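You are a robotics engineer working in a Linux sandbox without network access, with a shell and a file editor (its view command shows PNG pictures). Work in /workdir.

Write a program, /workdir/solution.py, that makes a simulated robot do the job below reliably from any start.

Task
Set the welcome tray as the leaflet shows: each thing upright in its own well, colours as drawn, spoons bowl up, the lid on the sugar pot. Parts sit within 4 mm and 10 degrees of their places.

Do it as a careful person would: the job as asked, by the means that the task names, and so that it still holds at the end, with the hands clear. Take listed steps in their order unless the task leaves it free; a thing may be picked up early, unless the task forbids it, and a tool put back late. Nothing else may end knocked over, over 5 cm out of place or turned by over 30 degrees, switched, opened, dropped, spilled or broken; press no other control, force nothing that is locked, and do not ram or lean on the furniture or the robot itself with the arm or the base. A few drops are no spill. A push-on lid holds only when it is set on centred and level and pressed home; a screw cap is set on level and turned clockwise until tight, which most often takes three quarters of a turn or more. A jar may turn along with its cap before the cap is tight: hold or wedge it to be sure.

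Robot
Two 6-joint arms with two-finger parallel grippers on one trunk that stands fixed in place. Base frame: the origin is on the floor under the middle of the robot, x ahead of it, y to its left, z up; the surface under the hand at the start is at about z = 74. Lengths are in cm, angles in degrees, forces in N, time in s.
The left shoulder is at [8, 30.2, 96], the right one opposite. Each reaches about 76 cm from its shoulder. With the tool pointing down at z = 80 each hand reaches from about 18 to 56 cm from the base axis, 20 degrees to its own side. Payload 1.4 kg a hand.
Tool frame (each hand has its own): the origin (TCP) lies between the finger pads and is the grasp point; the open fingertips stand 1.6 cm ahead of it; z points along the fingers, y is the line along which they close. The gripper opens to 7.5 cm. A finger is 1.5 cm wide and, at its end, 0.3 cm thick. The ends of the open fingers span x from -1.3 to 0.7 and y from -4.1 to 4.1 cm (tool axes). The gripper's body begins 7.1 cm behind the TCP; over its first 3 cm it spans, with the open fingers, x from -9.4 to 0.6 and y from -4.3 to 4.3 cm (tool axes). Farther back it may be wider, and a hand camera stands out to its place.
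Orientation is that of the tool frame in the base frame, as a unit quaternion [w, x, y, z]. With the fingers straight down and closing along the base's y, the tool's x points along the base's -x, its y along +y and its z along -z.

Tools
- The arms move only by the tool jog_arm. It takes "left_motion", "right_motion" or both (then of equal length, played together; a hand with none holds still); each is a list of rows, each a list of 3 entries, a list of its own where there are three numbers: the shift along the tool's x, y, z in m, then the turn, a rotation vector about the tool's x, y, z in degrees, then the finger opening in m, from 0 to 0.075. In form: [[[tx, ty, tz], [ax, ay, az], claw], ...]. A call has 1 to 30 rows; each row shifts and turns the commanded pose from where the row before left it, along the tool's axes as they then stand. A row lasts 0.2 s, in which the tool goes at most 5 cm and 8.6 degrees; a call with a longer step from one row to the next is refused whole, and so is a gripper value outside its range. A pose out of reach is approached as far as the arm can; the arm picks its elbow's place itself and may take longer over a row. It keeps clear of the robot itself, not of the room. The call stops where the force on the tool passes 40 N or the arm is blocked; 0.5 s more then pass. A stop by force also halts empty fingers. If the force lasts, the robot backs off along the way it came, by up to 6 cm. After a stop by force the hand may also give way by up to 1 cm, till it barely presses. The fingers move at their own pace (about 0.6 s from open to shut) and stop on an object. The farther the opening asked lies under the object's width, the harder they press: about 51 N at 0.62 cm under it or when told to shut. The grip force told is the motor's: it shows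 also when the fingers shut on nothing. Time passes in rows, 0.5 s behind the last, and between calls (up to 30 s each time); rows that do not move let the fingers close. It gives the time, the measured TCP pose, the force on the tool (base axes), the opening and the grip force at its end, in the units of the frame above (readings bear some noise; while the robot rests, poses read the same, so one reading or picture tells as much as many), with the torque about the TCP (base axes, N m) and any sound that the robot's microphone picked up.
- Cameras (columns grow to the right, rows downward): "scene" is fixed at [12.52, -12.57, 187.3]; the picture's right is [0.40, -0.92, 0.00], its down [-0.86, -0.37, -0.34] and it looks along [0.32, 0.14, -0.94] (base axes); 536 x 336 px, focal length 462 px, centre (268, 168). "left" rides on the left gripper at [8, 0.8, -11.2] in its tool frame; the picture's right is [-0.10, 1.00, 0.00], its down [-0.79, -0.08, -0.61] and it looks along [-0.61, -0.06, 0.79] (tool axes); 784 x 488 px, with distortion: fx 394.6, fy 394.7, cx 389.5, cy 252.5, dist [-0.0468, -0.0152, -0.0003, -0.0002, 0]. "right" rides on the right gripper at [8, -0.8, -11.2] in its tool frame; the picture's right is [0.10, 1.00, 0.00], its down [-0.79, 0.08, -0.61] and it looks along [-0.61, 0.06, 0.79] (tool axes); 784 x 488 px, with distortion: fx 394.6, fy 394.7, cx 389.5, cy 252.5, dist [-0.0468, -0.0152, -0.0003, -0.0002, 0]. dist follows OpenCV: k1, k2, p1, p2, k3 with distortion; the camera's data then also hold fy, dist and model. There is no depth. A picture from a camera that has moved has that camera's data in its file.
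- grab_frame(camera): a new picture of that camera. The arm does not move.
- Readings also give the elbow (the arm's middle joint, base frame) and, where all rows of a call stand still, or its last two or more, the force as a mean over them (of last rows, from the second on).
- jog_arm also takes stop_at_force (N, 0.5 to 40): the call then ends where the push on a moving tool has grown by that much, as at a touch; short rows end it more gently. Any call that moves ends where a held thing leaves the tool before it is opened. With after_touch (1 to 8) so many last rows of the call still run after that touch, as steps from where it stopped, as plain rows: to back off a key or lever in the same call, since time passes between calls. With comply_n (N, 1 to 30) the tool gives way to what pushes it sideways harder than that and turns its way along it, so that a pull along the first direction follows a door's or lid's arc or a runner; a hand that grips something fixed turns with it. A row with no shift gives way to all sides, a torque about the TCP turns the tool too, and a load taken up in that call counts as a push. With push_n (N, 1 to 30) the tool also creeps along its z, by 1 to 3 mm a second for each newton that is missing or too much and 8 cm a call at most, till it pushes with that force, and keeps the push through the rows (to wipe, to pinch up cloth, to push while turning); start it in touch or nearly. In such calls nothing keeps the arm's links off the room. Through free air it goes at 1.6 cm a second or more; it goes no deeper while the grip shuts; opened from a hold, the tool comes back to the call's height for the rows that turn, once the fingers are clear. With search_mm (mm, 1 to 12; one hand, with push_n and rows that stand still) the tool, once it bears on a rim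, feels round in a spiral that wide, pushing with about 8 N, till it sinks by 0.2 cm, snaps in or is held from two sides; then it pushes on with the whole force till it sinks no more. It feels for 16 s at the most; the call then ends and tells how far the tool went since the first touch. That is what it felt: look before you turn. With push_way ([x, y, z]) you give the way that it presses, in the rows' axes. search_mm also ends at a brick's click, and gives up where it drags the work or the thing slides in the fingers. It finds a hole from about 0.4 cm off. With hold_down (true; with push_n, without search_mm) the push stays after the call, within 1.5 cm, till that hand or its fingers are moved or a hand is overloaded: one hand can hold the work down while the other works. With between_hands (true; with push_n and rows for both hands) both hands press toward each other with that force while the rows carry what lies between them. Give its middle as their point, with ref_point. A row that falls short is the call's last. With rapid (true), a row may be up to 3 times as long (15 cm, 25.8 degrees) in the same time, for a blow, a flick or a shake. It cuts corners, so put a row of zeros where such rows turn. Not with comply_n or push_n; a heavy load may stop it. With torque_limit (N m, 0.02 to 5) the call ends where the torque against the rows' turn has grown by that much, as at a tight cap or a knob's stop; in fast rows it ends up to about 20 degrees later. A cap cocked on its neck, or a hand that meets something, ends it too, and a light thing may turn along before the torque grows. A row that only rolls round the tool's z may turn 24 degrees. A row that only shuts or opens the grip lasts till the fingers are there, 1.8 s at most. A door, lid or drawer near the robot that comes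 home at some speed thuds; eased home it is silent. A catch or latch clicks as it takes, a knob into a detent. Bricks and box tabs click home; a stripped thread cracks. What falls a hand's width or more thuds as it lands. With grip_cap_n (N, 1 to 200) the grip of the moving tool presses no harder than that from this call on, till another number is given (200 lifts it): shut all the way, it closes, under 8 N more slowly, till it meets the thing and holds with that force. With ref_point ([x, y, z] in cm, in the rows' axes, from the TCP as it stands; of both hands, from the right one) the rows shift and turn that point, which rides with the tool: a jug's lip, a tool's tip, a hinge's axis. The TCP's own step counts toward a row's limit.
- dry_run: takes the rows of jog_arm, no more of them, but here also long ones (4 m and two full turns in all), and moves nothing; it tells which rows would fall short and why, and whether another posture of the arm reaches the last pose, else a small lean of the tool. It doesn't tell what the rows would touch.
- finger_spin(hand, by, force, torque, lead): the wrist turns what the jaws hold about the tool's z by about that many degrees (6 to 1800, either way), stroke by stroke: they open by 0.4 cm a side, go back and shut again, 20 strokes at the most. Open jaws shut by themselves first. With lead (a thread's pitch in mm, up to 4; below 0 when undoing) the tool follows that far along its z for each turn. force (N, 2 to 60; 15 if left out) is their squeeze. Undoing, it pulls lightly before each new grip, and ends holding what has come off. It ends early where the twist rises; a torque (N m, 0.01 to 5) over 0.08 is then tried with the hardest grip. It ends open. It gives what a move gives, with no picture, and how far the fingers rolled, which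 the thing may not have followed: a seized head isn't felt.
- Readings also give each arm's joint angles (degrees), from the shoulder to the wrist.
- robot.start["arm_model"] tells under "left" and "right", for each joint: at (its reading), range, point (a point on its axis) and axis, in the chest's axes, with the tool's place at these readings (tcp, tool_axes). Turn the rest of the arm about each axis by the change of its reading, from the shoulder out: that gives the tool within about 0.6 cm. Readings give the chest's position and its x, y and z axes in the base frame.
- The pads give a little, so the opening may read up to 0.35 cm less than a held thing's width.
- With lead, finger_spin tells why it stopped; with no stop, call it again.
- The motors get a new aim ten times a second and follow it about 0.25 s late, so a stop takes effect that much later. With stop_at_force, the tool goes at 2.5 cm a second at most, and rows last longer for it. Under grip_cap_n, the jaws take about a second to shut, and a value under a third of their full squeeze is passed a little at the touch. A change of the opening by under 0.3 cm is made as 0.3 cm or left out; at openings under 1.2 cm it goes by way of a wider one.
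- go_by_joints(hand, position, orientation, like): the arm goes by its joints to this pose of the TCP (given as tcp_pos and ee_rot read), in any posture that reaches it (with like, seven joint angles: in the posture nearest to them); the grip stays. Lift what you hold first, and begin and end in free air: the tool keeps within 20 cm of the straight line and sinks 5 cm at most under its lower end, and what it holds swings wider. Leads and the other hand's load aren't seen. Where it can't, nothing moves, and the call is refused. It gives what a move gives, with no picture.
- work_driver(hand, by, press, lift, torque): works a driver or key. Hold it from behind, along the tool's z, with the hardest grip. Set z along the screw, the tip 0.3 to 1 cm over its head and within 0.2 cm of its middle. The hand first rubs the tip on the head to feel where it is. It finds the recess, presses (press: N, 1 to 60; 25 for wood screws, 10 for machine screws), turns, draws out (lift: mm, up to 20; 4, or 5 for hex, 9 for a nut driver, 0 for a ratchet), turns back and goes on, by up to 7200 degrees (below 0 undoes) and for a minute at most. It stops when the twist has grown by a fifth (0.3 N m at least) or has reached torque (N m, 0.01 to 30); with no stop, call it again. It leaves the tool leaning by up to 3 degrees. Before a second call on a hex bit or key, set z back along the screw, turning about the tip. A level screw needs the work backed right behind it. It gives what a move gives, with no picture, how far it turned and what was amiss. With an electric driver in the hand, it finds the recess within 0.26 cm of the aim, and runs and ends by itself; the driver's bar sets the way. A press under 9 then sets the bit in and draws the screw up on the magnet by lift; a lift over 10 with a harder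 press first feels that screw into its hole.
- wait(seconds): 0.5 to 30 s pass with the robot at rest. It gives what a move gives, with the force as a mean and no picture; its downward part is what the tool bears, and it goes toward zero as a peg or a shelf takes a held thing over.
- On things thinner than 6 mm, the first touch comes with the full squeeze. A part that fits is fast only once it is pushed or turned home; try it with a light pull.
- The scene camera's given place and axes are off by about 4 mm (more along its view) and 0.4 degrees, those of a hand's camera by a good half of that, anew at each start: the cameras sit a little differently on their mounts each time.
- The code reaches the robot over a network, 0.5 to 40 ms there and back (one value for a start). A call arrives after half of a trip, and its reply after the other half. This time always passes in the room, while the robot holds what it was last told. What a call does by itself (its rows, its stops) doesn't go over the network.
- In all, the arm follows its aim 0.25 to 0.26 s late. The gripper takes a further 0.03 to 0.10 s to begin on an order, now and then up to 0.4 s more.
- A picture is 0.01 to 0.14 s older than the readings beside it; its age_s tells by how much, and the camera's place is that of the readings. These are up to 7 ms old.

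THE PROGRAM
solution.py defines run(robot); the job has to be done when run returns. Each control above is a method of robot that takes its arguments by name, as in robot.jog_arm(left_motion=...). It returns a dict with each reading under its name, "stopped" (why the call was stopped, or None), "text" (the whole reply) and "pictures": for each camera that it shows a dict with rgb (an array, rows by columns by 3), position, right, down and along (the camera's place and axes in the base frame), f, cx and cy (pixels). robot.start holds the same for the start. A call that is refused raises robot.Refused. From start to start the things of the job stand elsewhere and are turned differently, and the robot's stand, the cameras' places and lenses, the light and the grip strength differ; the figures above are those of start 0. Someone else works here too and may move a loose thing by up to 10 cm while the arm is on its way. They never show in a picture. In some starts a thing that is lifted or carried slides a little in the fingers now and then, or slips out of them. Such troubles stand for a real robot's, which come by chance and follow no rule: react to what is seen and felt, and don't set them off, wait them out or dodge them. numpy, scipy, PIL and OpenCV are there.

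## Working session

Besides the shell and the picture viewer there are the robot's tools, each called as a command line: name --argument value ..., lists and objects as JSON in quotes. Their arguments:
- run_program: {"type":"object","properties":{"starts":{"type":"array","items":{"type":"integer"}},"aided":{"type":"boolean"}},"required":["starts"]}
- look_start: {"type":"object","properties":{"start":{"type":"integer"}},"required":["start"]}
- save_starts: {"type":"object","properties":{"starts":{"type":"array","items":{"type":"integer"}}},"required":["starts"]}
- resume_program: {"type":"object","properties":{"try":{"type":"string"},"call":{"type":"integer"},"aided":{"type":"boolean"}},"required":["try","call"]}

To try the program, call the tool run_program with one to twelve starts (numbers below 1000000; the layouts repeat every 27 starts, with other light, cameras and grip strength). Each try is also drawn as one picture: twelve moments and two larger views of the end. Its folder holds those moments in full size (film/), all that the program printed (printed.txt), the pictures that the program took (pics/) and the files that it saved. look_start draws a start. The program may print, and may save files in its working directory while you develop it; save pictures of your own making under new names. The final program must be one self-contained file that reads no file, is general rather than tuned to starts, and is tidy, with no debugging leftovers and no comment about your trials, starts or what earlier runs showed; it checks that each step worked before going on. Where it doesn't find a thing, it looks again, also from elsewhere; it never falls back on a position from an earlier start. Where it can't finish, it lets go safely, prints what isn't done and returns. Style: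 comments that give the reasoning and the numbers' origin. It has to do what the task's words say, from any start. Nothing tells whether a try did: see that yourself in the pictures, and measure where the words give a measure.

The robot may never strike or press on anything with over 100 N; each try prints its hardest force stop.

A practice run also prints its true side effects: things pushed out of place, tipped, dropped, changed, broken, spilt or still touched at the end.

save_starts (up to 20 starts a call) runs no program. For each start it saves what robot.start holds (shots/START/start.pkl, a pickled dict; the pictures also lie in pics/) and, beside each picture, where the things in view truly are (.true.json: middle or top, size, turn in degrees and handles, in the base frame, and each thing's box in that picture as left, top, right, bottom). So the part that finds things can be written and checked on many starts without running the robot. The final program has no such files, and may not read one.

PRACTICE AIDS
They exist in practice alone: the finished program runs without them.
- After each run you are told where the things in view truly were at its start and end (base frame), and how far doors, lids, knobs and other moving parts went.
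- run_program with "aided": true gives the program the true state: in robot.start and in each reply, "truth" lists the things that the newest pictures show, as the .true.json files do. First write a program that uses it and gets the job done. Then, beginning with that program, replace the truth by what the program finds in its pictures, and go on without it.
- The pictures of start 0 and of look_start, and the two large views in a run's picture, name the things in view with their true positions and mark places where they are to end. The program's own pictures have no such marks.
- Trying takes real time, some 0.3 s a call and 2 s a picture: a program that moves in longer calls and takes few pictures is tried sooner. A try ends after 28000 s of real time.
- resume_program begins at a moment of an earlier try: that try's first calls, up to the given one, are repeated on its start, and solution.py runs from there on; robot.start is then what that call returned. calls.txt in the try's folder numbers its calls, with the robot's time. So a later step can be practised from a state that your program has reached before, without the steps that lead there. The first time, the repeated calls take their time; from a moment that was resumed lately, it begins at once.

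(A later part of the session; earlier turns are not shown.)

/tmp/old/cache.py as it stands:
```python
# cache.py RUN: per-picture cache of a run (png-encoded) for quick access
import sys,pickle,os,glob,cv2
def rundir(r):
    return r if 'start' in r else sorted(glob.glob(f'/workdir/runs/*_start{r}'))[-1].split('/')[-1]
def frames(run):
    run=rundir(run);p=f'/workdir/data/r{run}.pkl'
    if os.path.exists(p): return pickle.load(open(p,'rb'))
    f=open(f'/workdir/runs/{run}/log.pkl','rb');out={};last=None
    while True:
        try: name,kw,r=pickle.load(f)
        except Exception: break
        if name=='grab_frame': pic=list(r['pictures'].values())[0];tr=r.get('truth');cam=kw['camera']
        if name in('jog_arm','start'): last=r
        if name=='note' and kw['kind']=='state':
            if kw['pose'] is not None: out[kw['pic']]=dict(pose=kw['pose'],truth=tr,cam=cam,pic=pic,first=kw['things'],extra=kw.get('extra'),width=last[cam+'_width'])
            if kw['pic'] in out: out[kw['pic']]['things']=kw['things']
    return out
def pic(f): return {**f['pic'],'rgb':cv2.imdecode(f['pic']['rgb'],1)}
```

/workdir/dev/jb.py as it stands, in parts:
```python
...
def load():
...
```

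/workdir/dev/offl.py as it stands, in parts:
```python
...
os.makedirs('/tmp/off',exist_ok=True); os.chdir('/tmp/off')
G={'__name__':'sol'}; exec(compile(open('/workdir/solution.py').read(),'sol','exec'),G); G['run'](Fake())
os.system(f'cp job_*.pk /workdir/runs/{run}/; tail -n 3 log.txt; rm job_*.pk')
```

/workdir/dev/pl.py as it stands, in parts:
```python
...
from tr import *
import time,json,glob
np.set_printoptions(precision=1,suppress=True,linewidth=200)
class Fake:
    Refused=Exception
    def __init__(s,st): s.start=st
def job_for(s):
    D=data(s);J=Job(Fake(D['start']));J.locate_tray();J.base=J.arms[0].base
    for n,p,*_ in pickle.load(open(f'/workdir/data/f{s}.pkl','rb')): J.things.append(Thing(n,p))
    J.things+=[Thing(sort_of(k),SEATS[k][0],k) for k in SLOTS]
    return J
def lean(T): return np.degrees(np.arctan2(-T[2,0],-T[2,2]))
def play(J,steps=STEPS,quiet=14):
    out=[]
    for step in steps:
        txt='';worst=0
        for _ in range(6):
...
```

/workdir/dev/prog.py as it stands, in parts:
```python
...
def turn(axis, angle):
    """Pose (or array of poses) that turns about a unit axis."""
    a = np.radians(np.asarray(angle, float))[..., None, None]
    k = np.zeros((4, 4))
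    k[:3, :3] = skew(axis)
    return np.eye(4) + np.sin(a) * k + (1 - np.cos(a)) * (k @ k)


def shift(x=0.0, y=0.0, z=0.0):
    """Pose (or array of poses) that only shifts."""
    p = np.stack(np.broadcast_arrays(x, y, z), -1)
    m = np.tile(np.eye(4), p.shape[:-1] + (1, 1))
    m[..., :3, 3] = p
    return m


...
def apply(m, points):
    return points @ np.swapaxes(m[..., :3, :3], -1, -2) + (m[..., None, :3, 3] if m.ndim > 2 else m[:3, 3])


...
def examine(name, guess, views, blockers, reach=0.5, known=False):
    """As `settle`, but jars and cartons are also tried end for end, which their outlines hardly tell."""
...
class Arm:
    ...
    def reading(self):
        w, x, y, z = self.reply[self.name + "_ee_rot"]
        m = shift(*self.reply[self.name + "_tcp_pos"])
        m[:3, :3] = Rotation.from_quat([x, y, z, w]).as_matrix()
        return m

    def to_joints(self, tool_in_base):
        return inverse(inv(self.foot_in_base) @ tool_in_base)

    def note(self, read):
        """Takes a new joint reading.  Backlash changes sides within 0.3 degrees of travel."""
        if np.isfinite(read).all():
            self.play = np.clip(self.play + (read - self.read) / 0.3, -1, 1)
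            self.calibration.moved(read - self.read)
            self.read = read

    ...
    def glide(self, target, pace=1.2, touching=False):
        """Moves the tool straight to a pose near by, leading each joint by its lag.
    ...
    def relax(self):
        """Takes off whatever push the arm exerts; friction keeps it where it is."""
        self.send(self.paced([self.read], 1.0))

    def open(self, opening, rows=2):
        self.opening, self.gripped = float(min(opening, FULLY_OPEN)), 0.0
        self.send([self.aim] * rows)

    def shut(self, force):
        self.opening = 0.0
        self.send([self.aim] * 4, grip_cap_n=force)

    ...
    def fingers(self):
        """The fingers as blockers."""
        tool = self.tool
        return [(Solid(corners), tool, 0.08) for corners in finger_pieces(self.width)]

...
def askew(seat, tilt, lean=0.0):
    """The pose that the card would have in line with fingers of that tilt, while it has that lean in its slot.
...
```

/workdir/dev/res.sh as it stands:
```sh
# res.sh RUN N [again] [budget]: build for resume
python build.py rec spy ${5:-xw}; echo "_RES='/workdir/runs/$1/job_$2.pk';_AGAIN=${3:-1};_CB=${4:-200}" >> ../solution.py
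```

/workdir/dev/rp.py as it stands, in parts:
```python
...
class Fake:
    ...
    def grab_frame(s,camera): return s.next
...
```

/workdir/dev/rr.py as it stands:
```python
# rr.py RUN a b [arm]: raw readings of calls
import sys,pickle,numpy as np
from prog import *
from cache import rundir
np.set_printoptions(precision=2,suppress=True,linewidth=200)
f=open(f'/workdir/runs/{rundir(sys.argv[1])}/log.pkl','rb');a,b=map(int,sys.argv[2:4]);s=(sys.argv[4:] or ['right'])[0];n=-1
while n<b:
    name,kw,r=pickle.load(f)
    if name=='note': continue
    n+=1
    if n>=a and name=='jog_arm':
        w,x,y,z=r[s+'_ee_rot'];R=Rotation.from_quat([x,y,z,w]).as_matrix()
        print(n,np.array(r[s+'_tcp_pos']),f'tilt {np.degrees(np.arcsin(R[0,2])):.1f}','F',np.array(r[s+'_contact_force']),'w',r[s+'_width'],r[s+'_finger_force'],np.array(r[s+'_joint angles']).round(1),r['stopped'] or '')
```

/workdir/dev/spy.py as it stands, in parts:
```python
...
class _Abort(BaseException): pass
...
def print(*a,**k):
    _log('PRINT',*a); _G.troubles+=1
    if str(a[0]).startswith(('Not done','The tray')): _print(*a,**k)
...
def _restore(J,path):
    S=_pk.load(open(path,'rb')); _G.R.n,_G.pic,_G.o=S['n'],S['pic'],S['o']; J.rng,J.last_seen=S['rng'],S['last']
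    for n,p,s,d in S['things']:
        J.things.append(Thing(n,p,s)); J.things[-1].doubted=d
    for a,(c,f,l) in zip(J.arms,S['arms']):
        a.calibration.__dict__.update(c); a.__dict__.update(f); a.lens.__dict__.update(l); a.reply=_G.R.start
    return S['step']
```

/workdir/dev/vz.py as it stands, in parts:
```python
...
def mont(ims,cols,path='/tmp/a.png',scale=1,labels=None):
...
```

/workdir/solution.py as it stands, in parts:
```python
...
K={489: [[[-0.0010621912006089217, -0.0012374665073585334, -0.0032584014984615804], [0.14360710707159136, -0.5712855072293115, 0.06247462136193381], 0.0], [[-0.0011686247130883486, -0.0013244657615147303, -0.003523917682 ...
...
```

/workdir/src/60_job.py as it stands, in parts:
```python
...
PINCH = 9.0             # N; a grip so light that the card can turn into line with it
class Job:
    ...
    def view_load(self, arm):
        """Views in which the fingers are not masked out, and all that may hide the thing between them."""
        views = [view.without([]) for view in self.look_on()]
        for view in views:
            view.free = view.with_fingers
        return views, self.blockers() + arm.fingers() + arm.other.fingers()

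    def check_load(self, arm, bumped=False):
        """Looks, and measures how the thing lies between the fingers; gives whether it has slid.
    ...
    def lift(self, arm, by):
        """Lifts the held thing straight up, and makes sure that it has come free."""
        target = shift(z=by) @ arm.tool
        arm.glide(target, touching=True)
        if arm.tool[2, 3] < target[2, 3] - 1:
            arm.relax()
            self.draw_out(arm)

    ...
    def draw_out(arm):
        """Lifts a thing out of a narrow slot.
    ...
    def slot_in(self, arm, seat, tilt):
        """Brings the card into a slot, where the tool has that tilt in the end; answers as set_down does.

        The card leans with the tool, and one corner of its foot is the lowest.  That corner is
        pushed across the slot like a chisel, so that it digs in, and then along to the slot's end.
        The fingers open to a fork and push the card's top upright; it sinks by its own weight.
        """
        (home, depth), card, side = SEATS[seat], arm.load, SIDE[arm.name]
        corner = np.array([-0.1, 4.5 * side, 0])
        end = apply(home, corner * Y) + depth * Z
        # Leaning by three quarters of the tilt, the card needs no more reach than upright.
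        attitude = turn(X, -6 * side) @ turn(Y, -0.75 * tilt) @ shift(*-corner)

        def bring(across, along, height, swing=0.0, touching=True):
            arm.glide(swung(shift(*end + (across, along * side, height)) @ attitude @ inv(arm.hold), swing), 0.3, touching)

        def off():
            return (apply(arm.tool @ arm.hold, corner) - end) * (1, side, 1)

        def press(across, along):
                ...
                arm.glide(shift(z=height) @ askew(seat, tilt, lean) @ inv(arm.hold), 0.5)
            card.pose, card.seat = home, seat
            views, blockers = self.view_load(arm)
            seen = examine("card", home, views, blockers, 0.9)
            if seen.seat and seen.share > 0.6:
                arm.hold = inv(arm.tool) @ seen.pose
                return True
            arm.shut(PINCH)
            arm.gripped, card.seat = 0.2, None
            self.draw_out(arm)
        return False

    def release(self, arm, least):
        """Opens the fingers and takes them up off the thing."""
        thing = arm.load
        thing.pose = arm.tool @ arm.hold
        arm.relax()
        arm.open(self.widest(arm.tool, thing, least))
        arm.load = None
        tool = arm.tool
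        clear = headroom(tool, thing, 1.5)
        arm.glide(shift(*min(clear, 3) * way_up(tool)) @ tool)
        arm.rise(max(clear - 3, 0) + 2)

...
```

View /tmp/a.png

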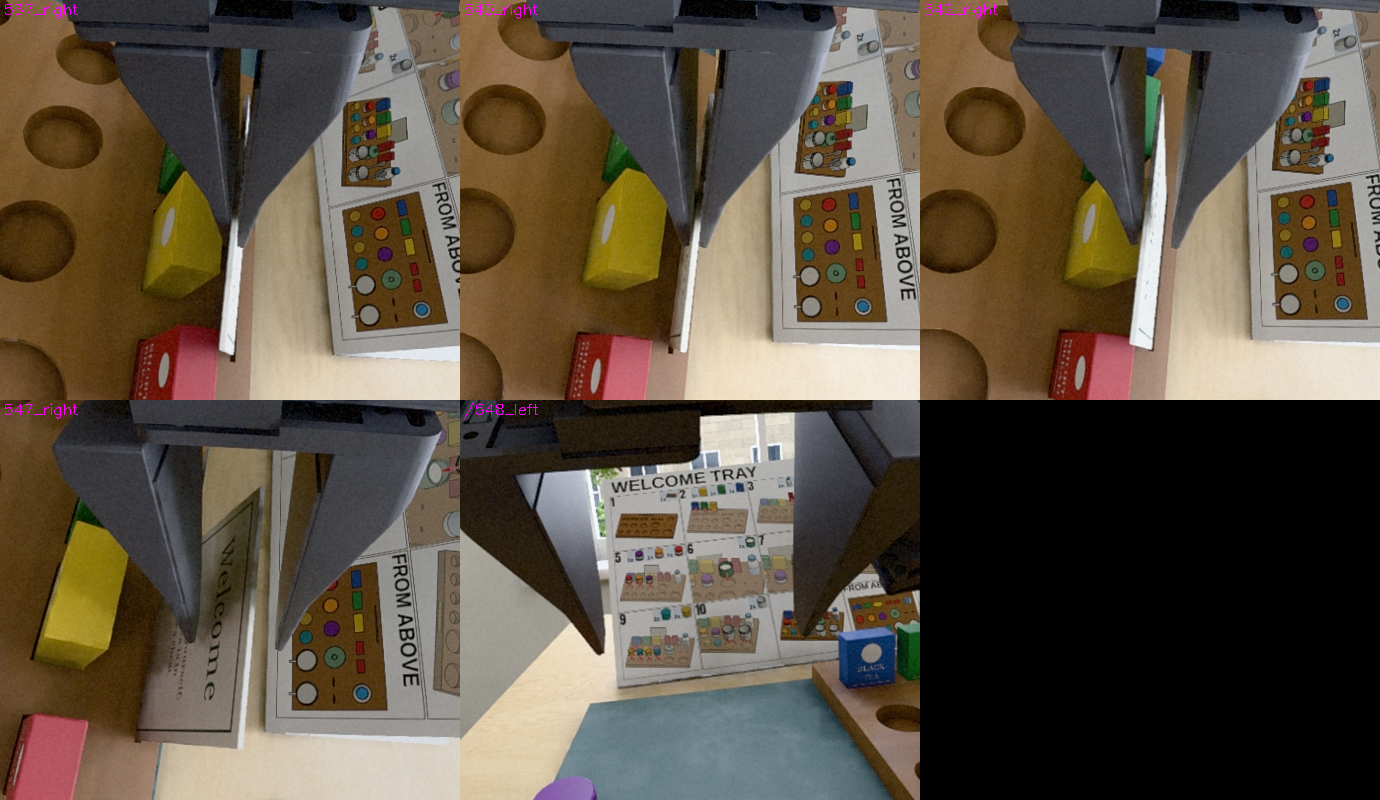

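```bash
cd /workdir/dev; python - <<'E'
s=open('/workdir/solution.py').read()
head=s[:s.index("def run")]
open('/workdir/solution.py','w').write(head+'''
import time
def run(robot):
    def show(tag,r):
        w,x,y,z=r['right_ee_rot'];R=Rotation.from_quat([x,y,z,w]).as_matrix()
        print(tag,r['t'],r['right_tcp_pos'],round(np.degrees(np.arcsin(R[0,2])),1),r['right_contact_force'],r['right_moment'],r['right_width'],r['right_joint angles'][4:],r['stopped'] or '')
    def go(tag,rows,**o): show(tag,robot.jog_arm(right_motion=rows,**o))
    still=lambda w,n:[[[0,0,0],[0,0,0],w]]*n
    go('ease',still(0,4),grip_cap_n=9)
    go('lead',[[a,b,0] for a,b,c in K[491]])
    go('open',still(.012,2))
    for k in range(7):
        time.sleep(.03*k);show('wait',robot.wait(seconds=.5))
    for n in(492,493,494,495): go(n,K[n])
''')
E
```

```text
(no output)
```

resume_program --try "044_start20" --call 489

```text
start 20: the program ran to its end; ended at 766 s after 14 calls; force stops 0; side effects: none; picture: runs/046_start20/film.png
truly, at the start (base frame, cm): blue tea carton middle [57.2, 16.8, 78.4], turned -5.0 degrees; green tea carton middle [57.8, 37.0, 76.3], turned 172.0 degrees; shortbread packet middle [35.0, 18.4, 79.0], turned -177.0 degrees; shortbread packet middle [40.3, 12.4, 79.0], turned 168.0 degrees; small milk bottle middle [49.2, 10.2, 79.8], turned -144.0 degrees; mini red jam jar middle [29.9, 20.1, 77.4], turned -86.0 degrees; mini orange jam jar middle [29.4, -17.8, 77.4], turned -133.0 degrees; mini purple jam jar middle [40.0, 26.5, 77.4], turned -90.0 degrees; gold coffee capsule middle [34.3, 13.6, 76.7], turned 178.0 degrees; teal coffee capsule middle [29.4, -25.7, 76.7], turned 4.0 degrees; gold coffee capsule middle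 [28.6, 11.9, 76.7], turned -23.0 degrees; teal coffee capsule middle [30.2, -2.0, 76.7], turned -133.0 degrees; blue rimmed cup middle [40.5, -37.8, 78.1], turned 97.0 degrees; coffee spoon middle [57.4, -35.2, 80.9], turned -90.0 degrees; blue rimmed cup middle [30.7, -47.8, 78.1], turned -168.0 degrees; coffee spoon middle [57.4, -40.0, 80.9], turned -90.0 degrees
truly, at the end (base frame, cm): blue tea carton middle [54.3, 1.7, 79.0], turned -90.0 degrees; green tea carton middle [54.3, -4.1, 79.0], turned -89.0 degrees; yellow tea carton middle [54.3, -9.8, 79.0], turned -90.0 degrees; shortbread packet middle [54.3, -20.6, 79.6], turned 90.0 degrees; shortbread packet middle [54.3, -16.2, 79.6], turned 90.0 degrees; small milk bottle middle [54.2, -26.8, 80.4], turned -153.0 degrees; mini red jam jar middle [29.9, 20.1, 77.4], turned -86.0 degrees; mini orange jam jar middle [29.4, -17.8, 77.4], turned -133.0 degrees; mini purple jam jar middle [40.0, 26.5, 77.4], turned -90.0 degrees; gold coffee capsule middle [34.3, 13.6, 76.7], turned 178.0 degrees; gold coffee capsule middle [28.6, 11.9, 76.7], turned -23.0 degrees; teal coffee capsule middle [30.2, -2.0, 76.7], turned -133.0 degrees; blue rimmed cup middle [40.5, -37.8, 78.1], turned 97.0 degrees; coffee spoon middle [57.4, -35.2, 80.9], turned -90.0 degrees; blue rimmed cup middle [30.7, -47.8, 78.1], turned -168.0 degrees; coffee spoon middle [57.4, -40.0, 80.9], turned -90.0 degrees
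ease 747.6 [54.2, -11.93, 86.45] 23.1 [1.6, 1.5, 2.2] [0.0, 0.01, 0.04] 0.16 [50.7, 110.8, -55.6] 
lead 749.8 [55.1, -11.12, 86.63] 25.0 [-5.7, -2.4, 3.8] [0.22, 0.22, -0.06] 0.34 [56.7, 118.4, -54.7] 
open 751.5 [54.24, -11.29, 86.47] 23.0 [0.5, 0.2, 0.2] [-0.02, 0.03, 0.01] 1.19 [59.0, 117.8, -54.3] 
wait 752.5 [54.24, -11.29, 86.47] 23.0 [0.4, -0.1, -0.3] [0.0, 0.04, 0.02] 1.19 [59.0, 117.8, -54.4] 
wait 753.6 [54.24, -11.29, 86.47] 23.0 [-0.4, 0.1, 0.5] [-0.01, 0.0, 0.0] 1.19 [59.0, 117.8, -54.4] 
wait 754.7 [54.24, -11.29, 86.47] 23.0 [-0.3, -0.5, 0.4] [0.01, 0.04, -0.01] 1.19 [59.0, 117.8, -54.4] 
wait 755.8 [54.24, -11.29, 86.47] 23.0 [-0.3, 0.7, 0.1] [-0.03, 0.06, 0.02] 1.19 [59.0, 117.8, -54.4] 
wait 756.9 [54.24, -11.29, 86.47] 23.0 [-0.5, -0.7, 0.1] [-0.03, 0.01, -0.01] 1.19 [59.0, 117.8, -54.4] 
wait 758.1 [54.24, -11.29, 86.47] 23.0 [0.2, -0.1, -0.4] [-0.01, 0.06, 0.02] 1.19 [59.0, 117.8, -54.4] 
wait 759.3 [54.25, -11.29, 86.47] 23.0 [0.5, 0.7, 0.6] [-0.01, 0.03, 0.01] 1.19 [59.0, 117.8, -54.4] 
492 760.4 [54.38, -11.22, 86.42] 23.3 [2.1, 0.8, 0.6] [-0.01, 0.01, 0.01] 2.88 [58.4, 117.7, -54.4] 
493 762.5 [58.35, -10.84, 85.62] 27.4 [-2.3, -1.3, 0.2] [0.01, 0.0, -0.01] 2.88 [58.5, 119.3, -56.7] 
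494 764.2 [59.32, -10.85, 85.58] 27.6 [-0.4, -0.3, 1.0] [-0.03, 0.01, -0.01] 2.88 [62.0, 119.3, -57.2] 
495 766.0 [58.97, -10.94, 85.28] 27.6 [1.3, 1.1, -0.6] [0.03, 0.01, 0.03] 2.88 [59.4, 119.4, -57.2]
```

```bash
cd /workdir/dev; python - <<'E'
s=open('/workdir/solution.py').read()
s=s.replace("r['right_joint angles'][4:],r['stopped'] or '')","r['right_joint angles'],[l for l in r['text'].split('\\n') if not l.startswith(('left','right_','chest','t:','right joints'))])").replace("range(7)","range(0)")
open('/workdir/solution.py','w').write(s)
E
python - <<'E'
import pickle
f=open('/workdir/runs/044_start20/log.pkl','rb');n=-1
while n<500:
    name,kw,r=pickle.load(f)
    if name=='note': continue
    n+=1
    if n>=464 and name=='jog_arm':
        L=[l for l in r['text'].split('\n') if not l.startswith(('left','right_','chest','t:','right joints','pict','truth'))]
        if L: print(n,L)
E
```

```text
(no output)
```

resume_program --try "044_start20" --call 489

```text
start 20: the program ran to its end; ended at 758 s after 7 calls; force stops 0; side effects: none; picture: runs/047_start20/film.png
truly, at the start (base frame, cm): blue tea carton middle [57.2, 16.8, 78.4], turned -5.0 degrees; green tea carton middle [57.8, 37.0, 76.3], turned 172.0 degrees; shortbread packet middle [35.0, 18.4, 79.0], turned -177.0 degrees; shortbread packet middle [40.3, 12.4, 79.0], turned 168.0 degrees; small milk bottle middle [49.2, 10.2, 79.8], turned -144.0 degrees; mini red jam jar middle [29.9, 20.1, 77.4], turned -86.0 degrees; mini orange jam jar middle [29.4, -17.8, 77.4], turned -133.0 degrees; mini purple jam jar middle [40.0, 26.5, 77.4], turned -90.0 degrees; gold coffee capsule middle [34.3, 13.6, 76.7], turned 178.0 degrees; teal coffee capsule middle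 [29.4, -25.7, 76.7], turned 4.0 degrees; gold coffee capsule middle [28.6, 11.9, 76.7], turned -23.0 degrees; teal coffee capsule middle [30.2, -2.0, 76.7], turned -133.0 degrees; blue rimmed cup middle [40.5, -37.8, 78.1], turned 97.0 degrees; coffee spoon middle [57.4, -35.2, 80.9], turned -90.0 degrees; blue rimmed cup middle [30.7, -47.8, 78.1], turned -168.0 degrees; coffee spoon middle [57.4, -40.0, 80.9], turned -90.0 degrees
truly, at the end (base frame, cm): blue tea carton middle [54.3, 1.7, 79.0], turned -90.0 degrees; green tea carton middle [54.3, -4.1, 79.0], turned -89.0 degrees; yellow tea carton middle [54.3, -9.8, 79.0], turned -90.0 degrees; shortbread packet middle [54.3, -20.6, 79.6], turned 90.0 degrees; shortbread packet middle [54.3, -16.2, 79.6], turned 90.0 degrees; small milk bottle middle [54.2, -26.8, 80.4], turned -153.0 degrees; mini red jam jar middle [29.9, 20.1, 77.4], turned -86.0 degrees; mini orange jam jar middle [29.4, -17.8, 77.4], turned -133.0 degrees; mini purple jam jar middle [40.0, 26.5, 77.4], turned -90.0 degrees; gold coffee capsule middle [34.3, 13.6, 76.7], turned 178.0 degrees; gold coffee capsule middle [28.6, 11.9, 76.7], turned -23.0 degrees; teal coffee capsule middle [30.2, -2.0, 76.7], turned -133.0 degrees; blue rimmed cup middle [40.5, -37.8, 78.1], turned 97.0 degrees; coffee spoon middle [57.4, -35.2, 80.9], turned -90.0 degrees; blue rimmed cup middle [30.7, -47.8, 78.1], turned -168.0 degrees; coffee spoon middle [57.4, -40.0, 80.9], turned -90.0 degrees
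ease 747.6 [54.2, -11.93, 86.45] 23.1 [1.6, 1.5, 2.2] [0.0, 0.01, 0.04] 0.16 [30.9, 51.1, 0.0, 63.0, 50.7, 110.8, -55.6] []
lead 749.8 [55.1, -11.12, 86.63] 25.0 [-5.7, -2.4, 3.8] [0.22, 0.22, -0.06] 0.34 [33.2, 58.0, 0.0, 52.6, 56.7, 118.4, -54.7] []
open 751.5 [54.24, -11.29, 86.47] 23.0 [0.5, 0.2, 0.2] [-0.02, 0.03, 0.01] 1.19 [33.4, 57.8, 0.0, 52.8, 59.0, 117.8, -54.3] ["right hand out of reach, approached as far as the arm can: row 1 (row 1: the arm can't take that pose from this posture; short by 0.0 cm and 4.0 degrees)"]
492 752.6 [54.38, -11.2, 86.44] 23.3 [1.1, 1.2, 0.6] [-0.03, -0.01, 0.0] 2.88 [33.4, 57.8, 0.0, 52.9, 58.4, 117.7, -54.3] []
493 754.8 [58.35, -10.87, 85.44] 27.4 [-0.6, -0.1, -0.6] [-0.01, 0.02, -0.05] 2.88 [31.8, 66.8, 0.0, 39.1, 58.4, 119.4, -56.7] []
494 756.5 [59.37, -10.89, 85.65] 27.7 [-6.3, -4.4, 0.3] [0.0, -0.02, -0.02] 2.88 [31.3, 70.9, 0.0, 30.7, 62.0, 119.3, -57.2] []
495 758.2 [59.04, -10.98, 85.47] 27.7 [0.5, 0.6, -0.3] [0.0, 0.0, -0.02] 2.88 [31.4, 68.7, 0.0, 35.4, 59.6, 119.3, -57.3] []
```

```bash
cd /workdir/dev; cat > /tmp/t3.py <<'E'
import pickle,glob,os,numpy as np,re,collections
C=collections.Counter();N=0
for d in sorted(glob.glob('/workdir/runs/04[014]*')):
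    f=open(d+'/log.pkl','rb');n=-1;prev=None
    while True:
        try: name,kw,r=pickle.load(f)
        except Exception: break
        if name=='note': continue
        n+=1
        if name!='jog_arm' or not isinstance(r,dict): continue
        N+=1
        for l in r['text'].split('\n'):
            if not l.startswith(('left_','right_','chest','t:','right joints','left joints','pict','truth')) and l.strip():
                key=re.sub(r'[-\d.]+','#',l)[:150];C[key]+=1
                if 'approached' in l:
                    s=l.split()[0];m=kw.get(s+'_motion')
                    print(d[14:],n,len(m) if m else None,'still' if m and np.abs([a[0] for a in m]).max()<1e-7 else '',m[0][2] if m else '',l[l.index('can:')+4:][:130])
print(N)
for k,v in C.most_common(20): print(v,k)
E
python /tmp/t3.py | tail -70
```

```text
044_start11 1106 7  0.067  row 3 (row 3: the arm would meet the robot's body; short by 0.7 cm and 0.0 degrees)
044_start11 1107 5  0.067  row 2 (row 2: the arm would meet the robot's body; short by 0.5 cm and 0.0 degrees)
044_start11 1109 3  0.067  row 1 (row 1: the arm would meet the robot's body; short by 0.3 cm and 0.0 degrees)
044_start11 1110 3  0.067  row 1 (row 1: the arm would meet the robot's body; short by 0.3 cm and 0.0 degrees)
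044_start16 574 4  0.033  row 1 (row 1: the arm would meet the robot's body; short by 0.4 cm and 0.0 degrees)
8861
5 right hand out of reach, approached as far as the arm can: row # (row #: the arm would meet the robot's body; short by # cm and # degrees)
1 stopped in row # (left hand): the held thing left the tool; the commanded pose is now the measured one
1 stopped in row # (right hand): the held thing left the tool; the commanded pose is now the measured one
```

```bash
cd /workdir/dev; python - <<'E'
s=open('/workdir/solution.py').read()
s=s[:s.index("    go('ease'")]+'''    show('wait',robot.wait(seconds=.5))
    go('open',still(.012,2))
    robot.grab_frame(camera='right')
    for k in range(3): show('wait',robot.wait(seconds=.5))
    go('still',still(.012,2))
    go('wider',still(.025,2))
    robot.grab_frame(camera='right')
'''
open('/workdir/solution.py','w').write(s)
E
```

```text
(no output)
```

resume_program --try "044_start20" --call 489

```text
start 20: the program ran to its end; ended at 754 s after 9 calls; force stops 0; side effects: wt card is still touched; picture: runs/048_start20/film.png
truly, at the start (base frame, cm): blue tea carton middle [57.2, 16.8, 78.4], turned -5.0 degrees; green tea carton middle [57.8, 37.0, 76.3], turned 172.0 degrees; shortbread packet middle [35.0, 18.4, 79.0], turned -177.0 degrees; shortbread packet middle [40.3, 12.4, 79.0], turned 168.0 degrees; small milk bottle middle [49.2, 10.2, 79.8], turned -144.0 degrees; mini red jam jar middle [29.9, 20.1, 77.4], turned -86.0 degrees; mini orange jam jar middle [29.4, -17.8, 77.4], turned -133.0 degrees; mini purple jam jar middle [40.0, 26.5, 77.4], turned -90.0 degrees; gold coffee capsule middle [34.3, 13.6, 76.7], turned 178.0 degrees; teal coffee capsule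 middle [29.4, -25.7, 76.7], turned 4.0 degrees; gold coffee capsule middle [28.6, 11.9, 76.7], turned -23.0 degrees; teal coffee capsule middle [30.2, -2.0, 76.7], turned -133.0 degrees; blue rimmed cup middle [40.5, -37.8, 78.1], turned 97.0 degrees; coffee spoon middle [57.4, -35.2, 80.9], turned -90.0 degrees; blue rimmed cup middle [30.7, -47.8, 78.1], turned -168.0 degrees; coffee spoon middle [57.4, -40.0, 80.9], turned -90.0 degrees
truly, at the end (base frame, cm): blue tea carton middle [53.9, 1.8, 79.0], turned -89.0 degrees; green tea carton middle [53.9, -3.9, 79.0], turned -90.0 degrees; yellow tea carton middle [54.0, -9.7, 79.0], turned -90.0 degrees; shortbread packet middle [54.0, -20.4, 79.6], turned 90.0 degrees; shortbread packet middle [54.0, -16.0, 79.6], turned 90.0 degrees; small milk bottle middle [54.0, -26.6, 80.4], turned -152.0 degrees; mini red jam jar middle [29.9, 20.1, 77.4], turned -86.0 degrees; mini orange jam jar middle [29.4, -17.8, 77.4], turned -133.0 degrees; mini purple jam jar middle [40.0, 26.5, 77.4], turned -90.0 degrees; gold coffee capsule middle [34.3, 13.6, 76.7], turned 178.0 degrees; gold coffee capsule middle [28.6, 11.9, 76.7], turned -23.0 degrees; teal coffee capsule middle [30.2, -2.0, 76.7], turned -133.0 degrees; blue rimmed cup middle [40.5, -37.8, 78.1], turned 97.0 degrees; coffee spoon middle [57.4, -35.2, 80.9], turned -90.0 degrees; blue rimmed cup middle [30.7, -47.8, 78.1], turned -168.0 degrees; coffee spoon middle [57.4, -40.0, 80.9], turned -90.0 degrees
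wait 747.3 [54.23, -11.96, 86.46] 23.0 [-0.5, 0.2, 1.5] [-0.01, -0.03, 0.03] 0.11 [30.9, 51.2, 0.0, 62.8, 50.9, 110.7, -55.7] []
open 748.6 [56.1, -11.69, 87.39] 28.0 [3.3, 1.5, 0.4] [0.0, 0.14, -0.08] 1.24 [30.7, 51.1, 0.0, 62.7, 46.2, 112.8, -56.9] []
wait 749.7 [56.28, -11.67, 87.45] 28.5 [3.7, 0.3, 0.2] [-0.04, -0.12, -0.02] 1.24 [30.7, 51.1, 0.0, 62.7, 45.7, 113.0, -56.9] []
wait 750.7 [56.28, -11.67, 87.45] 28.5 [3.4, 0.7, 0.5] [-0.06, -0.16, 0.01] 1.24 [30.7, 51.1, 0.0, 62.7, 45.7, 113.0, -56.9] []
wait 751.7 [56.27, -11.67, 87.46] 28.5 [3.2, -0.3, 0.1] [-0.04, -0.13, -0.02] 1.24 [30.7, 51.1, 0.0, 62.7, 45.7, 113.0, -56.9] []
still 752.7 [56.27, -11.67, 87.46] 28.5 [3.9, 0.2, 1.0] [-0.06, -0.17, 0.01] 1.24 [30.7, 51.1, 0.0, 62.7, 45.7, 113.0, -56.9] []
wider 753.6 [54.79, -12.27, 86.82] 24.4 [-1.4, -2.1, 0.1] [-0.06, -0.1, 0.05] 2.53 [30.6, 51.2, 0.0, 62.8, 49.9, 112.0, -56.0] []
```

```bash
cd /workdir/dev; python - <<'E'
import glob,cv2,vz,numpy as np
fs=[sorted(glob.glob('/workdir/runs/045_start20/pics/*.png'))[0]]+sorted(glob.glob('/workdir/runs/048_start20/pics/*.png'))
ims=[cv2.resize(np.clip((cv2.imread(f)[::-1,::-1,::-1]/255.)**.6*255,0,255).astype(np.uint8)[90:440,280:520],None,fx=2.4,fy=2.4,interpolation=cv2.INTER_CUBIC) for f in fs]
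vz.mont(ims,3,labels=[f[-13:-4] for f in fs])
E
```

```text
(no output)
```

View /tmp/a.png

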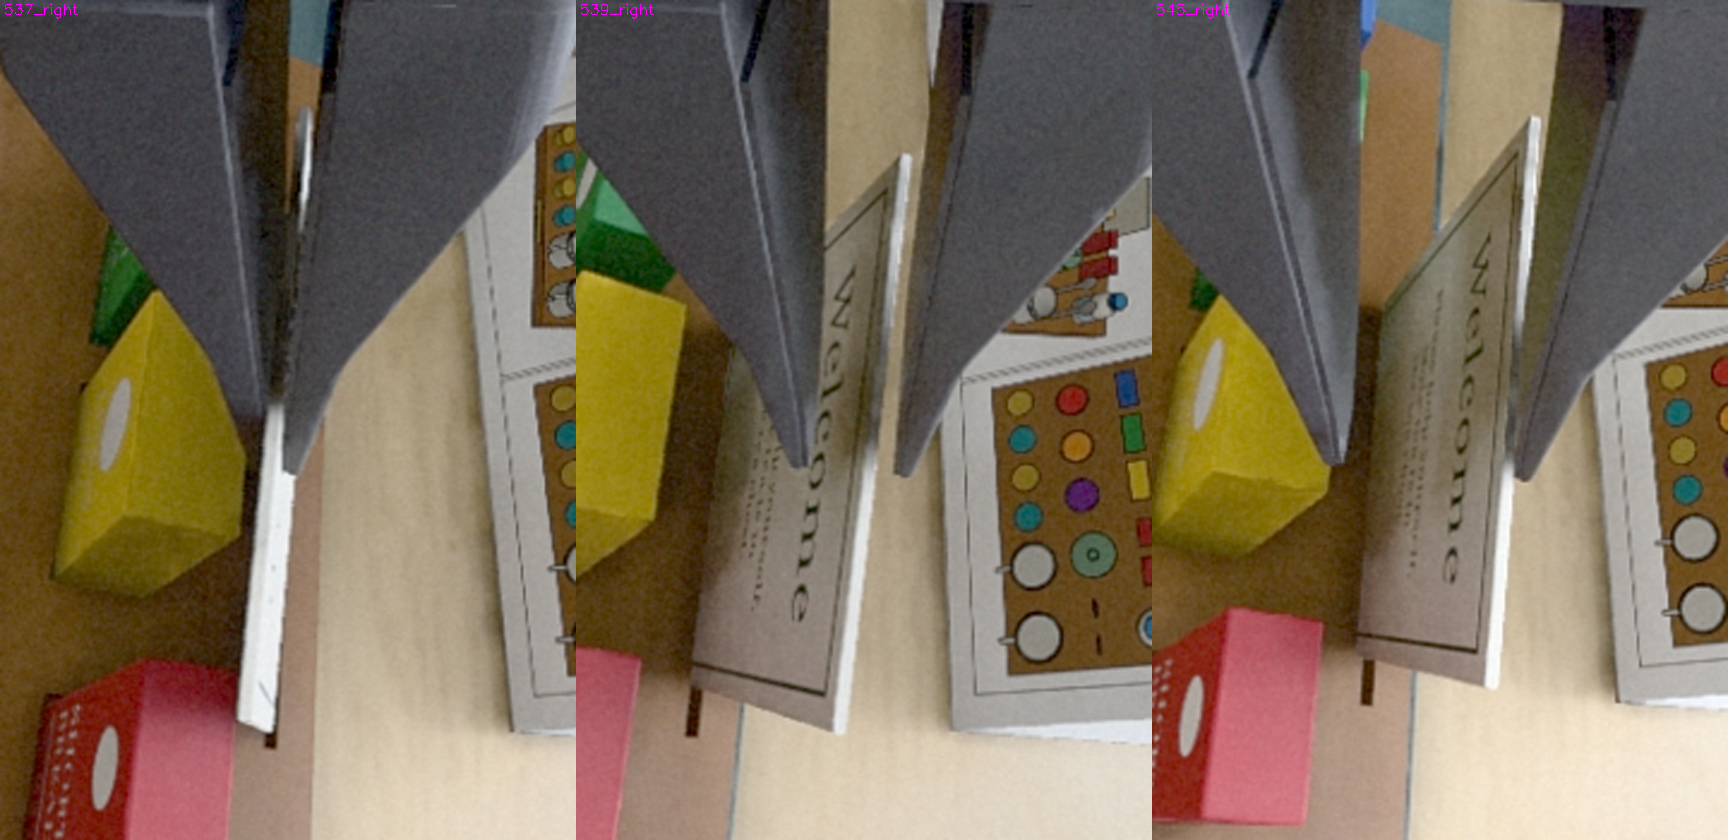

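```bash
cd /workdir/dev; python - <<'E'
s=open('/workdir/solution.py').read()
s=s[:s.index("    show('wait',robot.wait(seconds=.5))\n    go('open'")]+'''    go('ease',still(0,4),grip_cap_n=9)
    go('open',still(.012,2))
    robot.grab_frame(camera='right')
    for n in(491,492,493,494,495): go(n,K[n])
    robot.grab_frame(camera='right')
'''
open('/workdir/solution.py','w').write(s)
E
```

```text
(no output)
```

resume_program --try "044_start20" --call 489

```text
start 20: the program ran to its end; ended at 758 s after 9 calls; force stops 0; side effects: wt card is still touched; picture: runs/049_start20/film.png
truly, at the start (base frame, cm): blue tea carton middle [57.2, 16.8, 78.4], turned -5.0 degrees; green tea carton middle [57.8, 37.0, 76.3], turned 172.0 degrees; shortbread packet middle [35.0, 18.4, 79.0], turned -177.0 degrees; shortbread packet middle [40.3, 12.4, 79.0], turned 168.0 degrees; small milk bottle middle [49.2, 10.2, 79.8], turned -144.0 degrees; mini red jam jar middle [29.9, 20.1, 77.4], turned -86.0 degrees; mini orange jam jar middle [29.4, -17.8, 77.4], turned -133.0 degrees; mini purple jam jar middle [40.0, 26.5, 77.4], turned -90.0 degrees; gold coffee capsule middle [34.3, 13.6, 76.7], turned 178.0 degrees; teal coffee capsule middle [29.4, -25.7, 76.7], turned 4.0 degrees; gold coffee capsule middle [28.6, 11.9, 76.7], turned -23.0 degrees; teal coffee capsule middle [30.2, -2.0, 76.7], turned -133.0 degrees; blue rimmed cup middle [40.5, -37.8, 78.1], turned 97.0 degrees; coffee spoon middle [57.4, -35.2, 80.9], turned -90.0 degrees; blue rimmed cup middle [30.7, -47.8, 78.1], turned -168.0 degrees; coffee spoon middle [57.4, -40.0, 80.9], turned -90.0 degrees
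truly, at the end (base frame, cm): blue tea carton middle [54.2, 1.8, 79.0], turned -90.0 degrees; green tea carton middle [54.2, -4.0, 79.0], turned -89.0 degrees; yellow tea carton middle [54.2, -9.8, 79.0], turned -90.0 degrees; shortbread packet middle [54.3, -20.5, 79.6], turned 90.0 degrees; shortbread packet middle [54.2, -16.1, 79.6], turned 90.0 degrees; small milk bottle middle [54.2, -26.7, 80.4], turned -152.0 degrees; mini red jam jar middle [29.9, 20.1, 77.4], turned -86.0 degrees; mini orange jam jar middle [29.4, -17.8, 77.4], turned -133.0 degrees; mini purple jam jar middle [40.0, 26.5, 77.4], turned -90.0 degrees; gold coffee capsule middle [34.3, 13.6, 76.7], turned 178.0 degrees; gold coffee capsule middle [28.6, 11.9, 76.7], turned -23.0 degrees; teal coffee capsule middle [30.2, -2.0, 76.7], turned -133.0 degrees; blue rimmed cup middle [40.5, -37.8, 78.1], turned 97.0 degrees; coffee spoon middle [57.4, -35.2, 80.9], turned -90.0 degrees; blue rimmed cup middle [30.7, -47.8, 78.1], turned -168.0 degrees; coffee spoon middle [57.4, -40.0, 80.9], turned -90.0 degrees
ease 747.6 [54.2, -11.93, 86.45] 23.1 [1.6, 1.5, 2.2] [0.0, 0.01, 0.04] 0.16 [30.9, 51.1, 0.0, 63.0, 50.7, 110.8, -55.6] []
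open 748.8 [54.19, -11.97, 86.47] 23.0 [0.7, 0.3, -0.2] [0.02, 0.01, -0.02] 1.17 [30.9, 51.2, 0.0, 62.9, 50.9, 110.8, -55.7] []
491 750.9 [57.08, -11.19, 87.19] 29.4 [-1.1, -0.8, 1.9] [0.02, -0.07, 0.01] 1.19 [32.4, 58.1, 0.0, 52.4, 51.6, 120.1, -55.8] []
492 752.0 [56.86, -11.15, 86.98] 29.1 [-1.2, -1.2, 1.3] [-0.06, -0.1, 0.0] 2.88 [32.6, 58.1, 0.0, 52.9, 51.8, 120.1, -55.8] []
493 754.2 [58.28, -10.86, 85.58] 31.1 [-0.3, 0.1, -0.5] [-0.02, 0.04, -0.04] 2.88 [32.2, 61.3, 0.0, 50.9, 48.4, 120.8, -56.9] []
494 755.9 [59.32, -10.8, 85.84] 31.6 [0.6, 2.3, 0.8] [0.0, -0.01, -0.02] 2.88 [31.7, 63.7, 0.0, 45.7, 50.2, 120.7, -57.5] []
495 757.6 [58.97, -10.93, 85.56] 31.6 [2.6, 2.3, -0.5] [-0.01, 0.02, -0.01] 2.88 [31.8, 62.3, 0.0, 49.1, 48.2, 120.8, -57.5] []
```

```bash
cd /workdir/dev; python - <<'E'
import glob,cv2,vz,numpy as np
fs=sorted(glob.glob('/workdir/runs/049_start20/pics/*.png'))
ims=[cv2.resize(np.clip((cv2.imread(f)[::-1,::-1,::-1]/255.)**.6*255,0,255).astype(np.uint8)[90:440,280:520],None,fx=2,fy=2,interpolation=cv2.INTER_CUBIC) for f in fs]
vz.mont(ims,2,labels=[f[-13:-4] for f in fs])
E
```

```text
(no output)
```

View /tmp/a.png

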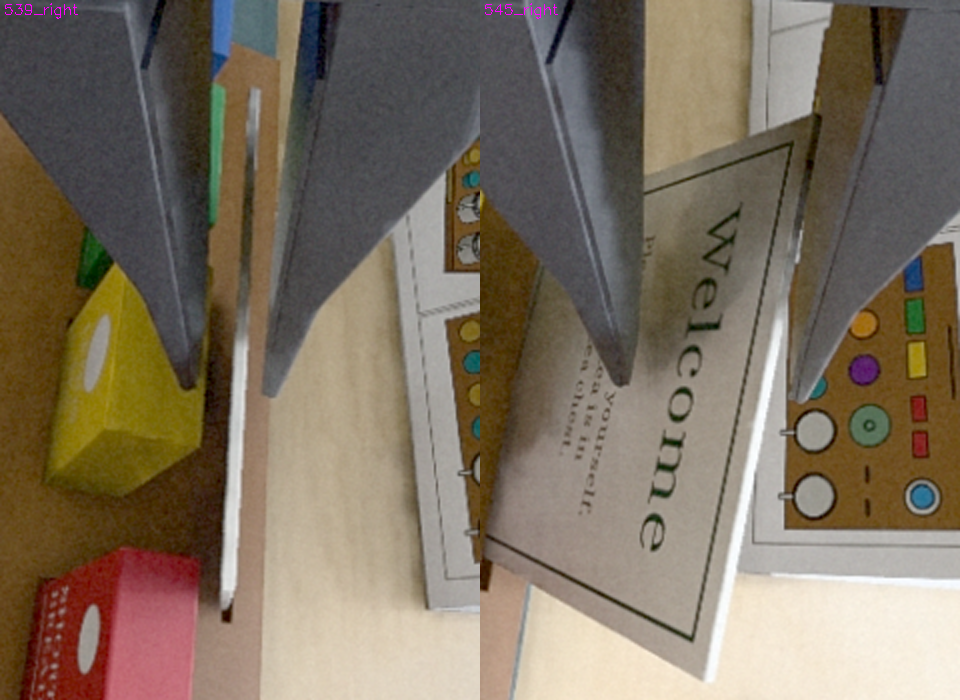

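```bash
cd /workdir/dev; cat ed.py; cat > /tmp/e1.py <<'E'
from ed import *
f='../src/60_job.py'
s=open(f).read()
a=s.index("            arm.relax()\n            # The fingers go a little deeper over the card")
b=s.index("    def release(self, arm, least):")
s=s[:a]+'''            # Once it is let go, the card rolls about that corner till its whole foot is down.
            arm.hold = arm.hold @ shift(*corner) @ turn(X, roll) @ shift(*-corner)
            if self.stand_up(arm, seat, tilt):
                return True
            arm.shut(PINCH)
            arm.gripped, card.seat = 0.2, None
            self.draw_out(arm)
        return False

    def stand_up(self, arm, seat, tilt):
        """Opens the fingers to a fork and pushes the caught card's top upright; true if it has sunk by its own weight."""
        arm.relax()
        # Let go straight from a hard pinch, the wedged card would pop out.
        arm.shut(PINCH)
        arm.open(1.2)
        # The fingers go a little deeper over the card, however far it has slid out of them.
        arm.hold = arm.hold @ shift(z=apply(inv(arm.hold), FINGER[0, 0] * Z)[2] - CARD_PINCH + 1.1)
        arm.glide(shift(z=0.3) @ askew(seat, 0.875 * tilt, 0.375 * tilt) @ inv(arm.hold), 0.5)
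        # If it doesn't sink, 3.4 cm of the card stand askew between the fingers.
        arm.open(max(0.6 + 3.4 * np.tan(np.radians(tilt)), 1.5))
        for lean, height in ((0, 0.2), (-4, 0.1), (0, 0)):
            arm.glide(shift(z=height) @ askew(seat, tilt, lean) @ inv(arm.hold), 0.5)
        arm.load.pose = SEATS[seat][0]
        seen = examine("card", arm.load.pose, *self.view_load(arm), 0.9)
        if seen.seat:
            arm.hold = inv(arm.tool) @ seen.pose
        return bool(seen.seat)

'''+s[b:]
s=s.replace("            arm.gripped, card.seat = 0.2, None\n","            arm.gripped = 0.2\n")
s=s.replace("""        The fingers open to a fork and push the card's top upright; it sinks by its own weight.
""","")
s=s.replace("""        (home, depth), card, side = SEATS[seat], arm.load, SIDE[arm.name]
        corner = np.array([-0.1, 4.5 * side, 0])
""","""        (home, depth), side = SEATS[seat], SIDE[arm.name]
        corner, roll = np.array([-0.1, 4.5 * side, 0]), 6 * side
""").replace("attitude = turn(X, -6 * side) @","attitude = turn(X, -roll) @")
s=s.replace("""        if seen.seat:
            arm.hold = inv(arm.tool) @ seen.pose
        return bool(seen.seat)
""","""        if not (seen.seat and seen.share > 0.6):
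            return False
        arm.hold = inv(arm.tool) @ seen.pose
        return True
""")
open(f,'w').write(s)
E
PYTHONPATH=.:$PYTHONPATH python /tmp/e1.py
cat > xs.py <<'E'
# stand_up from a moment in slot_in
def _work(J):
    _restore(J,_RES); _G.R.n=489; _G.budget=700
    f=open(_RES.rsplit('/',1)[0]+'/log.pkl','rb')
    while True:
        n,kw,r=_pk.load(f)
        if n=='note' and kw['kind']=='state' and kw['pic']==100 and kw['extra']: break
    for a in J.arms:
        a.note(a.to_joints(a.reading())); a.aim=a.dragged=a.read; a.parked=False; a.width=a.reply[a.name+'_width']
    arm=J.arms[0]; arm.opening=0; arm.load=[t for t in J.things if t.name=='card'][0]; arm.load.seat=None; arm.gripped=.2; arm.hold=kw['extra']['arms']['right']['hold']
    J.check_load(arm); J.check_load(arm)
    c=np.array([-.1,-4.5,0]); arm.hold=arm.hold@shift(*c)@turn(X,-6)@shift(*-c)
    _print(J.stand_up(arm,'card',34),_G.seen.share)
    raise _Abort()
Job.work=_work
E
bash res.sh 044_start20 425 1 200 xs
```

```text
def sub(p,a,b,cnt=1):
    p='/workdir/src/'+p;s=open(p).read();assert a in s,(p,a);open(p,'w').write(s.replace(a,b,cnt))
def span(p,a,b,new):
    p='/workdir/src/'+p;s=open(p).read();i=s.index(a);j=s.index(b,i) if b else len(s);open(p,'w').write(s[:i]+new+s[j:])
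```

resume_program --try "044_start20" --call 489

```text
start 20: the program ran to its end; ended at 761 s after 14 calls; force stops 0; side effects: none; picture: runs/050_start20/film.png
truly, at the start (base frame, cm): blue tea carton middle [57.2, 16.8, 78.4], turned -5.0 degrees; green tea carton middle [57.8, 37.0, 76.3], turned 172.0 degrees; shortbread packet middle [35.0, 18.4, 79.0], turned -177.0 degrees; shortbread packet middle [40.3, 12.4, 79.0], turned 168.0 degrees; small milk bottle middle [49.2, 10.2, 79.8], turned -144.0 degrees; mini red jam jar middle [29.9, 20.1, 77.4], turned -86.0 degrees; mini orange jam jar middle [29.4, -17.8, 77.4], turned -133.0 degrees; mini purple jam jar middle [40.0, 26.5, 77.4], turned -90.0 degrees; gold coffee capsule middle [34.3, 13.6, 76.7], turned 178.0 degrees; teal coffee capsule middle [29.4, -25.7, 76.7], turned 4.0 degrees; gold coffee capsule middle [28.6, 11.9, 76.7], turned -23.0 degrees; teal coffee capsule middle [30.2, -2.0, 76.7], turned -133.0 degrees; blue rimmed cup middle [40.5, -37.8, 78.1], turned 97.0 degrees; coffee spoon middle [57.4, -35.2, 80.9], turned -90.0 degrees; blue rimmed cup middle [30.7, -47.8, 78.1], turned -168.0 degrees; coffee spoon middle [57.4, -40.0, 80.9], turned -90.0 degrees
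truly, at the end (base frame, cm): blue tea carton middle [54.3, 1.7, 79.0], turned -90.0 degrees; green tea carton middle [54.3, -4.1, 79.0], turned -89.0 degrees; yellow tea carton middle [54.3, -9.8, 79.0], turned -90.0 degrees; shortbread packet middle [54.3, -20.6, 79.6], turned 90.0 degrees; shortbread packet middle [54.3, -16.2, 79.6], turned 90.0 degrees; small milk bottle middle [54.2, -26.8, 80.4], turned -153.0 degrees; mini red jam jar middle [29.9, 20.1, 77.4], turned -86.0 degrees; mini orange jam jar middle [29.4, -17.8, 77.4], turned -133.0 degrees; mini purple jam jar middle [40.0, 26.5, 77.4], turned -90.0 degrees; gold coffee capsule middle [34.3, 13.6, 76.7], turned 178.0 degrees; gold coffee capsule middle [28.6, 11.9, 76.7], turned -23.0 degrees; teal coffee capsule middle [30.2, -2.0, 76.7], turned -133.0 degrees; blue rimmed cup middle [40.5, -37.8, 78.1], turned 97.0 degrees; coffee spoon middle [57.4, -35.2, 80.9], turned -90.0 degrees; blue rimmed cup middle [30.7, -47.8, 78.1], turned -168.0 degrees; coffee spoon middle [57.4, -40.0, 80.9], turned -90.0 degrees
True 0.72290075
aborted
```

```bash
cd /workdir/dev; cat ../runs/050_start20/log.txt; python rr.py 050_start20 0 30 | cut -c1-140; python - <<'E'
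import glob,cv2,vz,numpy as np
fs=sorted(glob.glob('/workdir/runs/050_start20/pics/*right.png'))[-2:]
ims=[cv2.resize(np.clip((cv2.imread(f)[::-1,::-1,::-1]/255.)**.6*255,0,255).astype(np.uint8)[90:440,240:520],None,fx=1.5,fy=1.5,interpolation=cv2.INTER_CUBIC) for f in fs]
vz.mont(ims,2,labels=[f[-13:-4] for f in fs])
E
```

```text
 490   pic 93 right 125/0.76 d0.08,0.07
 491   pic 94 left 240/0.86 d0.04,0.11
 491   load  s0.80 w0.11 dh [ 0.04 -0.01  0.11  0.28  1.49 -0.1 ] foot [10.41  2.04 77.38] 
 492   pic 95 right 137/0.83 d0.03,0.05
 493   pic 96 left 240/0.86 d0.01,0.03
 493   load  s0.80 w0.11 dh [ 0.04 -0.   -0.18 -0.19 -3.67  0.21] foot [10.31  2.4  77.57] 
 495   shut (9.0,) 0.16 13.2
 497    glide [ 2.    0.05 -0.34] miss [ 0.07 -0.1  -0.04] 0.5 [13.03  1.89 77.11]
 499    glide [2.02 0.11 0.15] miss [-0.02  0.15 -0.  ] 0.5 [15.69  2.25 77.67]
 500    glide [ 0.71 -0.15 -0.12] miss [ 0.04  0.14 -0.03] 0.5 [16.5   2.19 77.56]
 501    glide [-0.72 -0.14 -0.05] miss [ 0.05 -0.1  -0.37] 0.7 [15.69  1.88 77.04]
 502   pic 97 right 29/0.28 d0.04,0.02 71/0.69 d0.12,0.03
 503   pic 98 left 240/0.86 d0.01,0.02
 503 ABORT
 503 END cpu 6
5 [ 54.22 -11.96  86.46] tilt 23.0 F [1.2 0.6 1.1] w 0.11 51.4 [ 30.9  51.2   0.   62.9  50.8 110.7 -55.7] 
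6 [ 54.23 -11.98  86.46] tilt 23.0 F [0.9 1.8 0.9] w 0.16 13.2 [ 30.9  51.2   0.   62.9  50.8 110.7 -55.7] 
7 [ 54.21 -11.96  86.31] tilt 23.1 F [1.4 1.1 0.7] w 1.17 0.2 [ 30.9  51.1   0.   63.3  50.4 110.7 -55.7] 
8 [ 56.31 -11.96  85.9 ] tilt 27.3 F [-1.9 -1.7  1.1] w 1.17 0.1 [ 31.1  54.5   0.   60.4  47.3 115.4 -57.9] 
9 [ 56.36 -11.97  85.92] tilt 27.3 F [ 0.4 -0.6 -0.2] w 2.86 0.1 [ 31.1  54.5   0.   60.4  47.2 115.4 -58.3] 
10 [ 58.41 -11.76  85.98] tilt 31.5 F [-2.9 -0.7  0.7] w 2.86 0.1 [ 30.5  56.    0.   59.2  42.4 116.9 -59.9] 
11 [ 59.14 -11.77  85.82] tilt 31.7 F [-5.2 -2.3 -0.1] w 2.86 0.1 [ 30.2  58.    0.   55.8  43.5 117.1 -60. ] 
12 [ 58.47 -11.97  85.46] tilt 30.9 F [ 2.2  0.8 -0.2] w 2.86 0.1 [ 30.4  57.1   0.   58.2  43.  117.2 -60. ] Traceback (most recent call last):
  File "/workdir/dev/rr.py", line 8, in <module>
    name,kw,r=pickle.load(f)
              ~~~~~~~~~~~^^^
EOFError: Ran out of input
```

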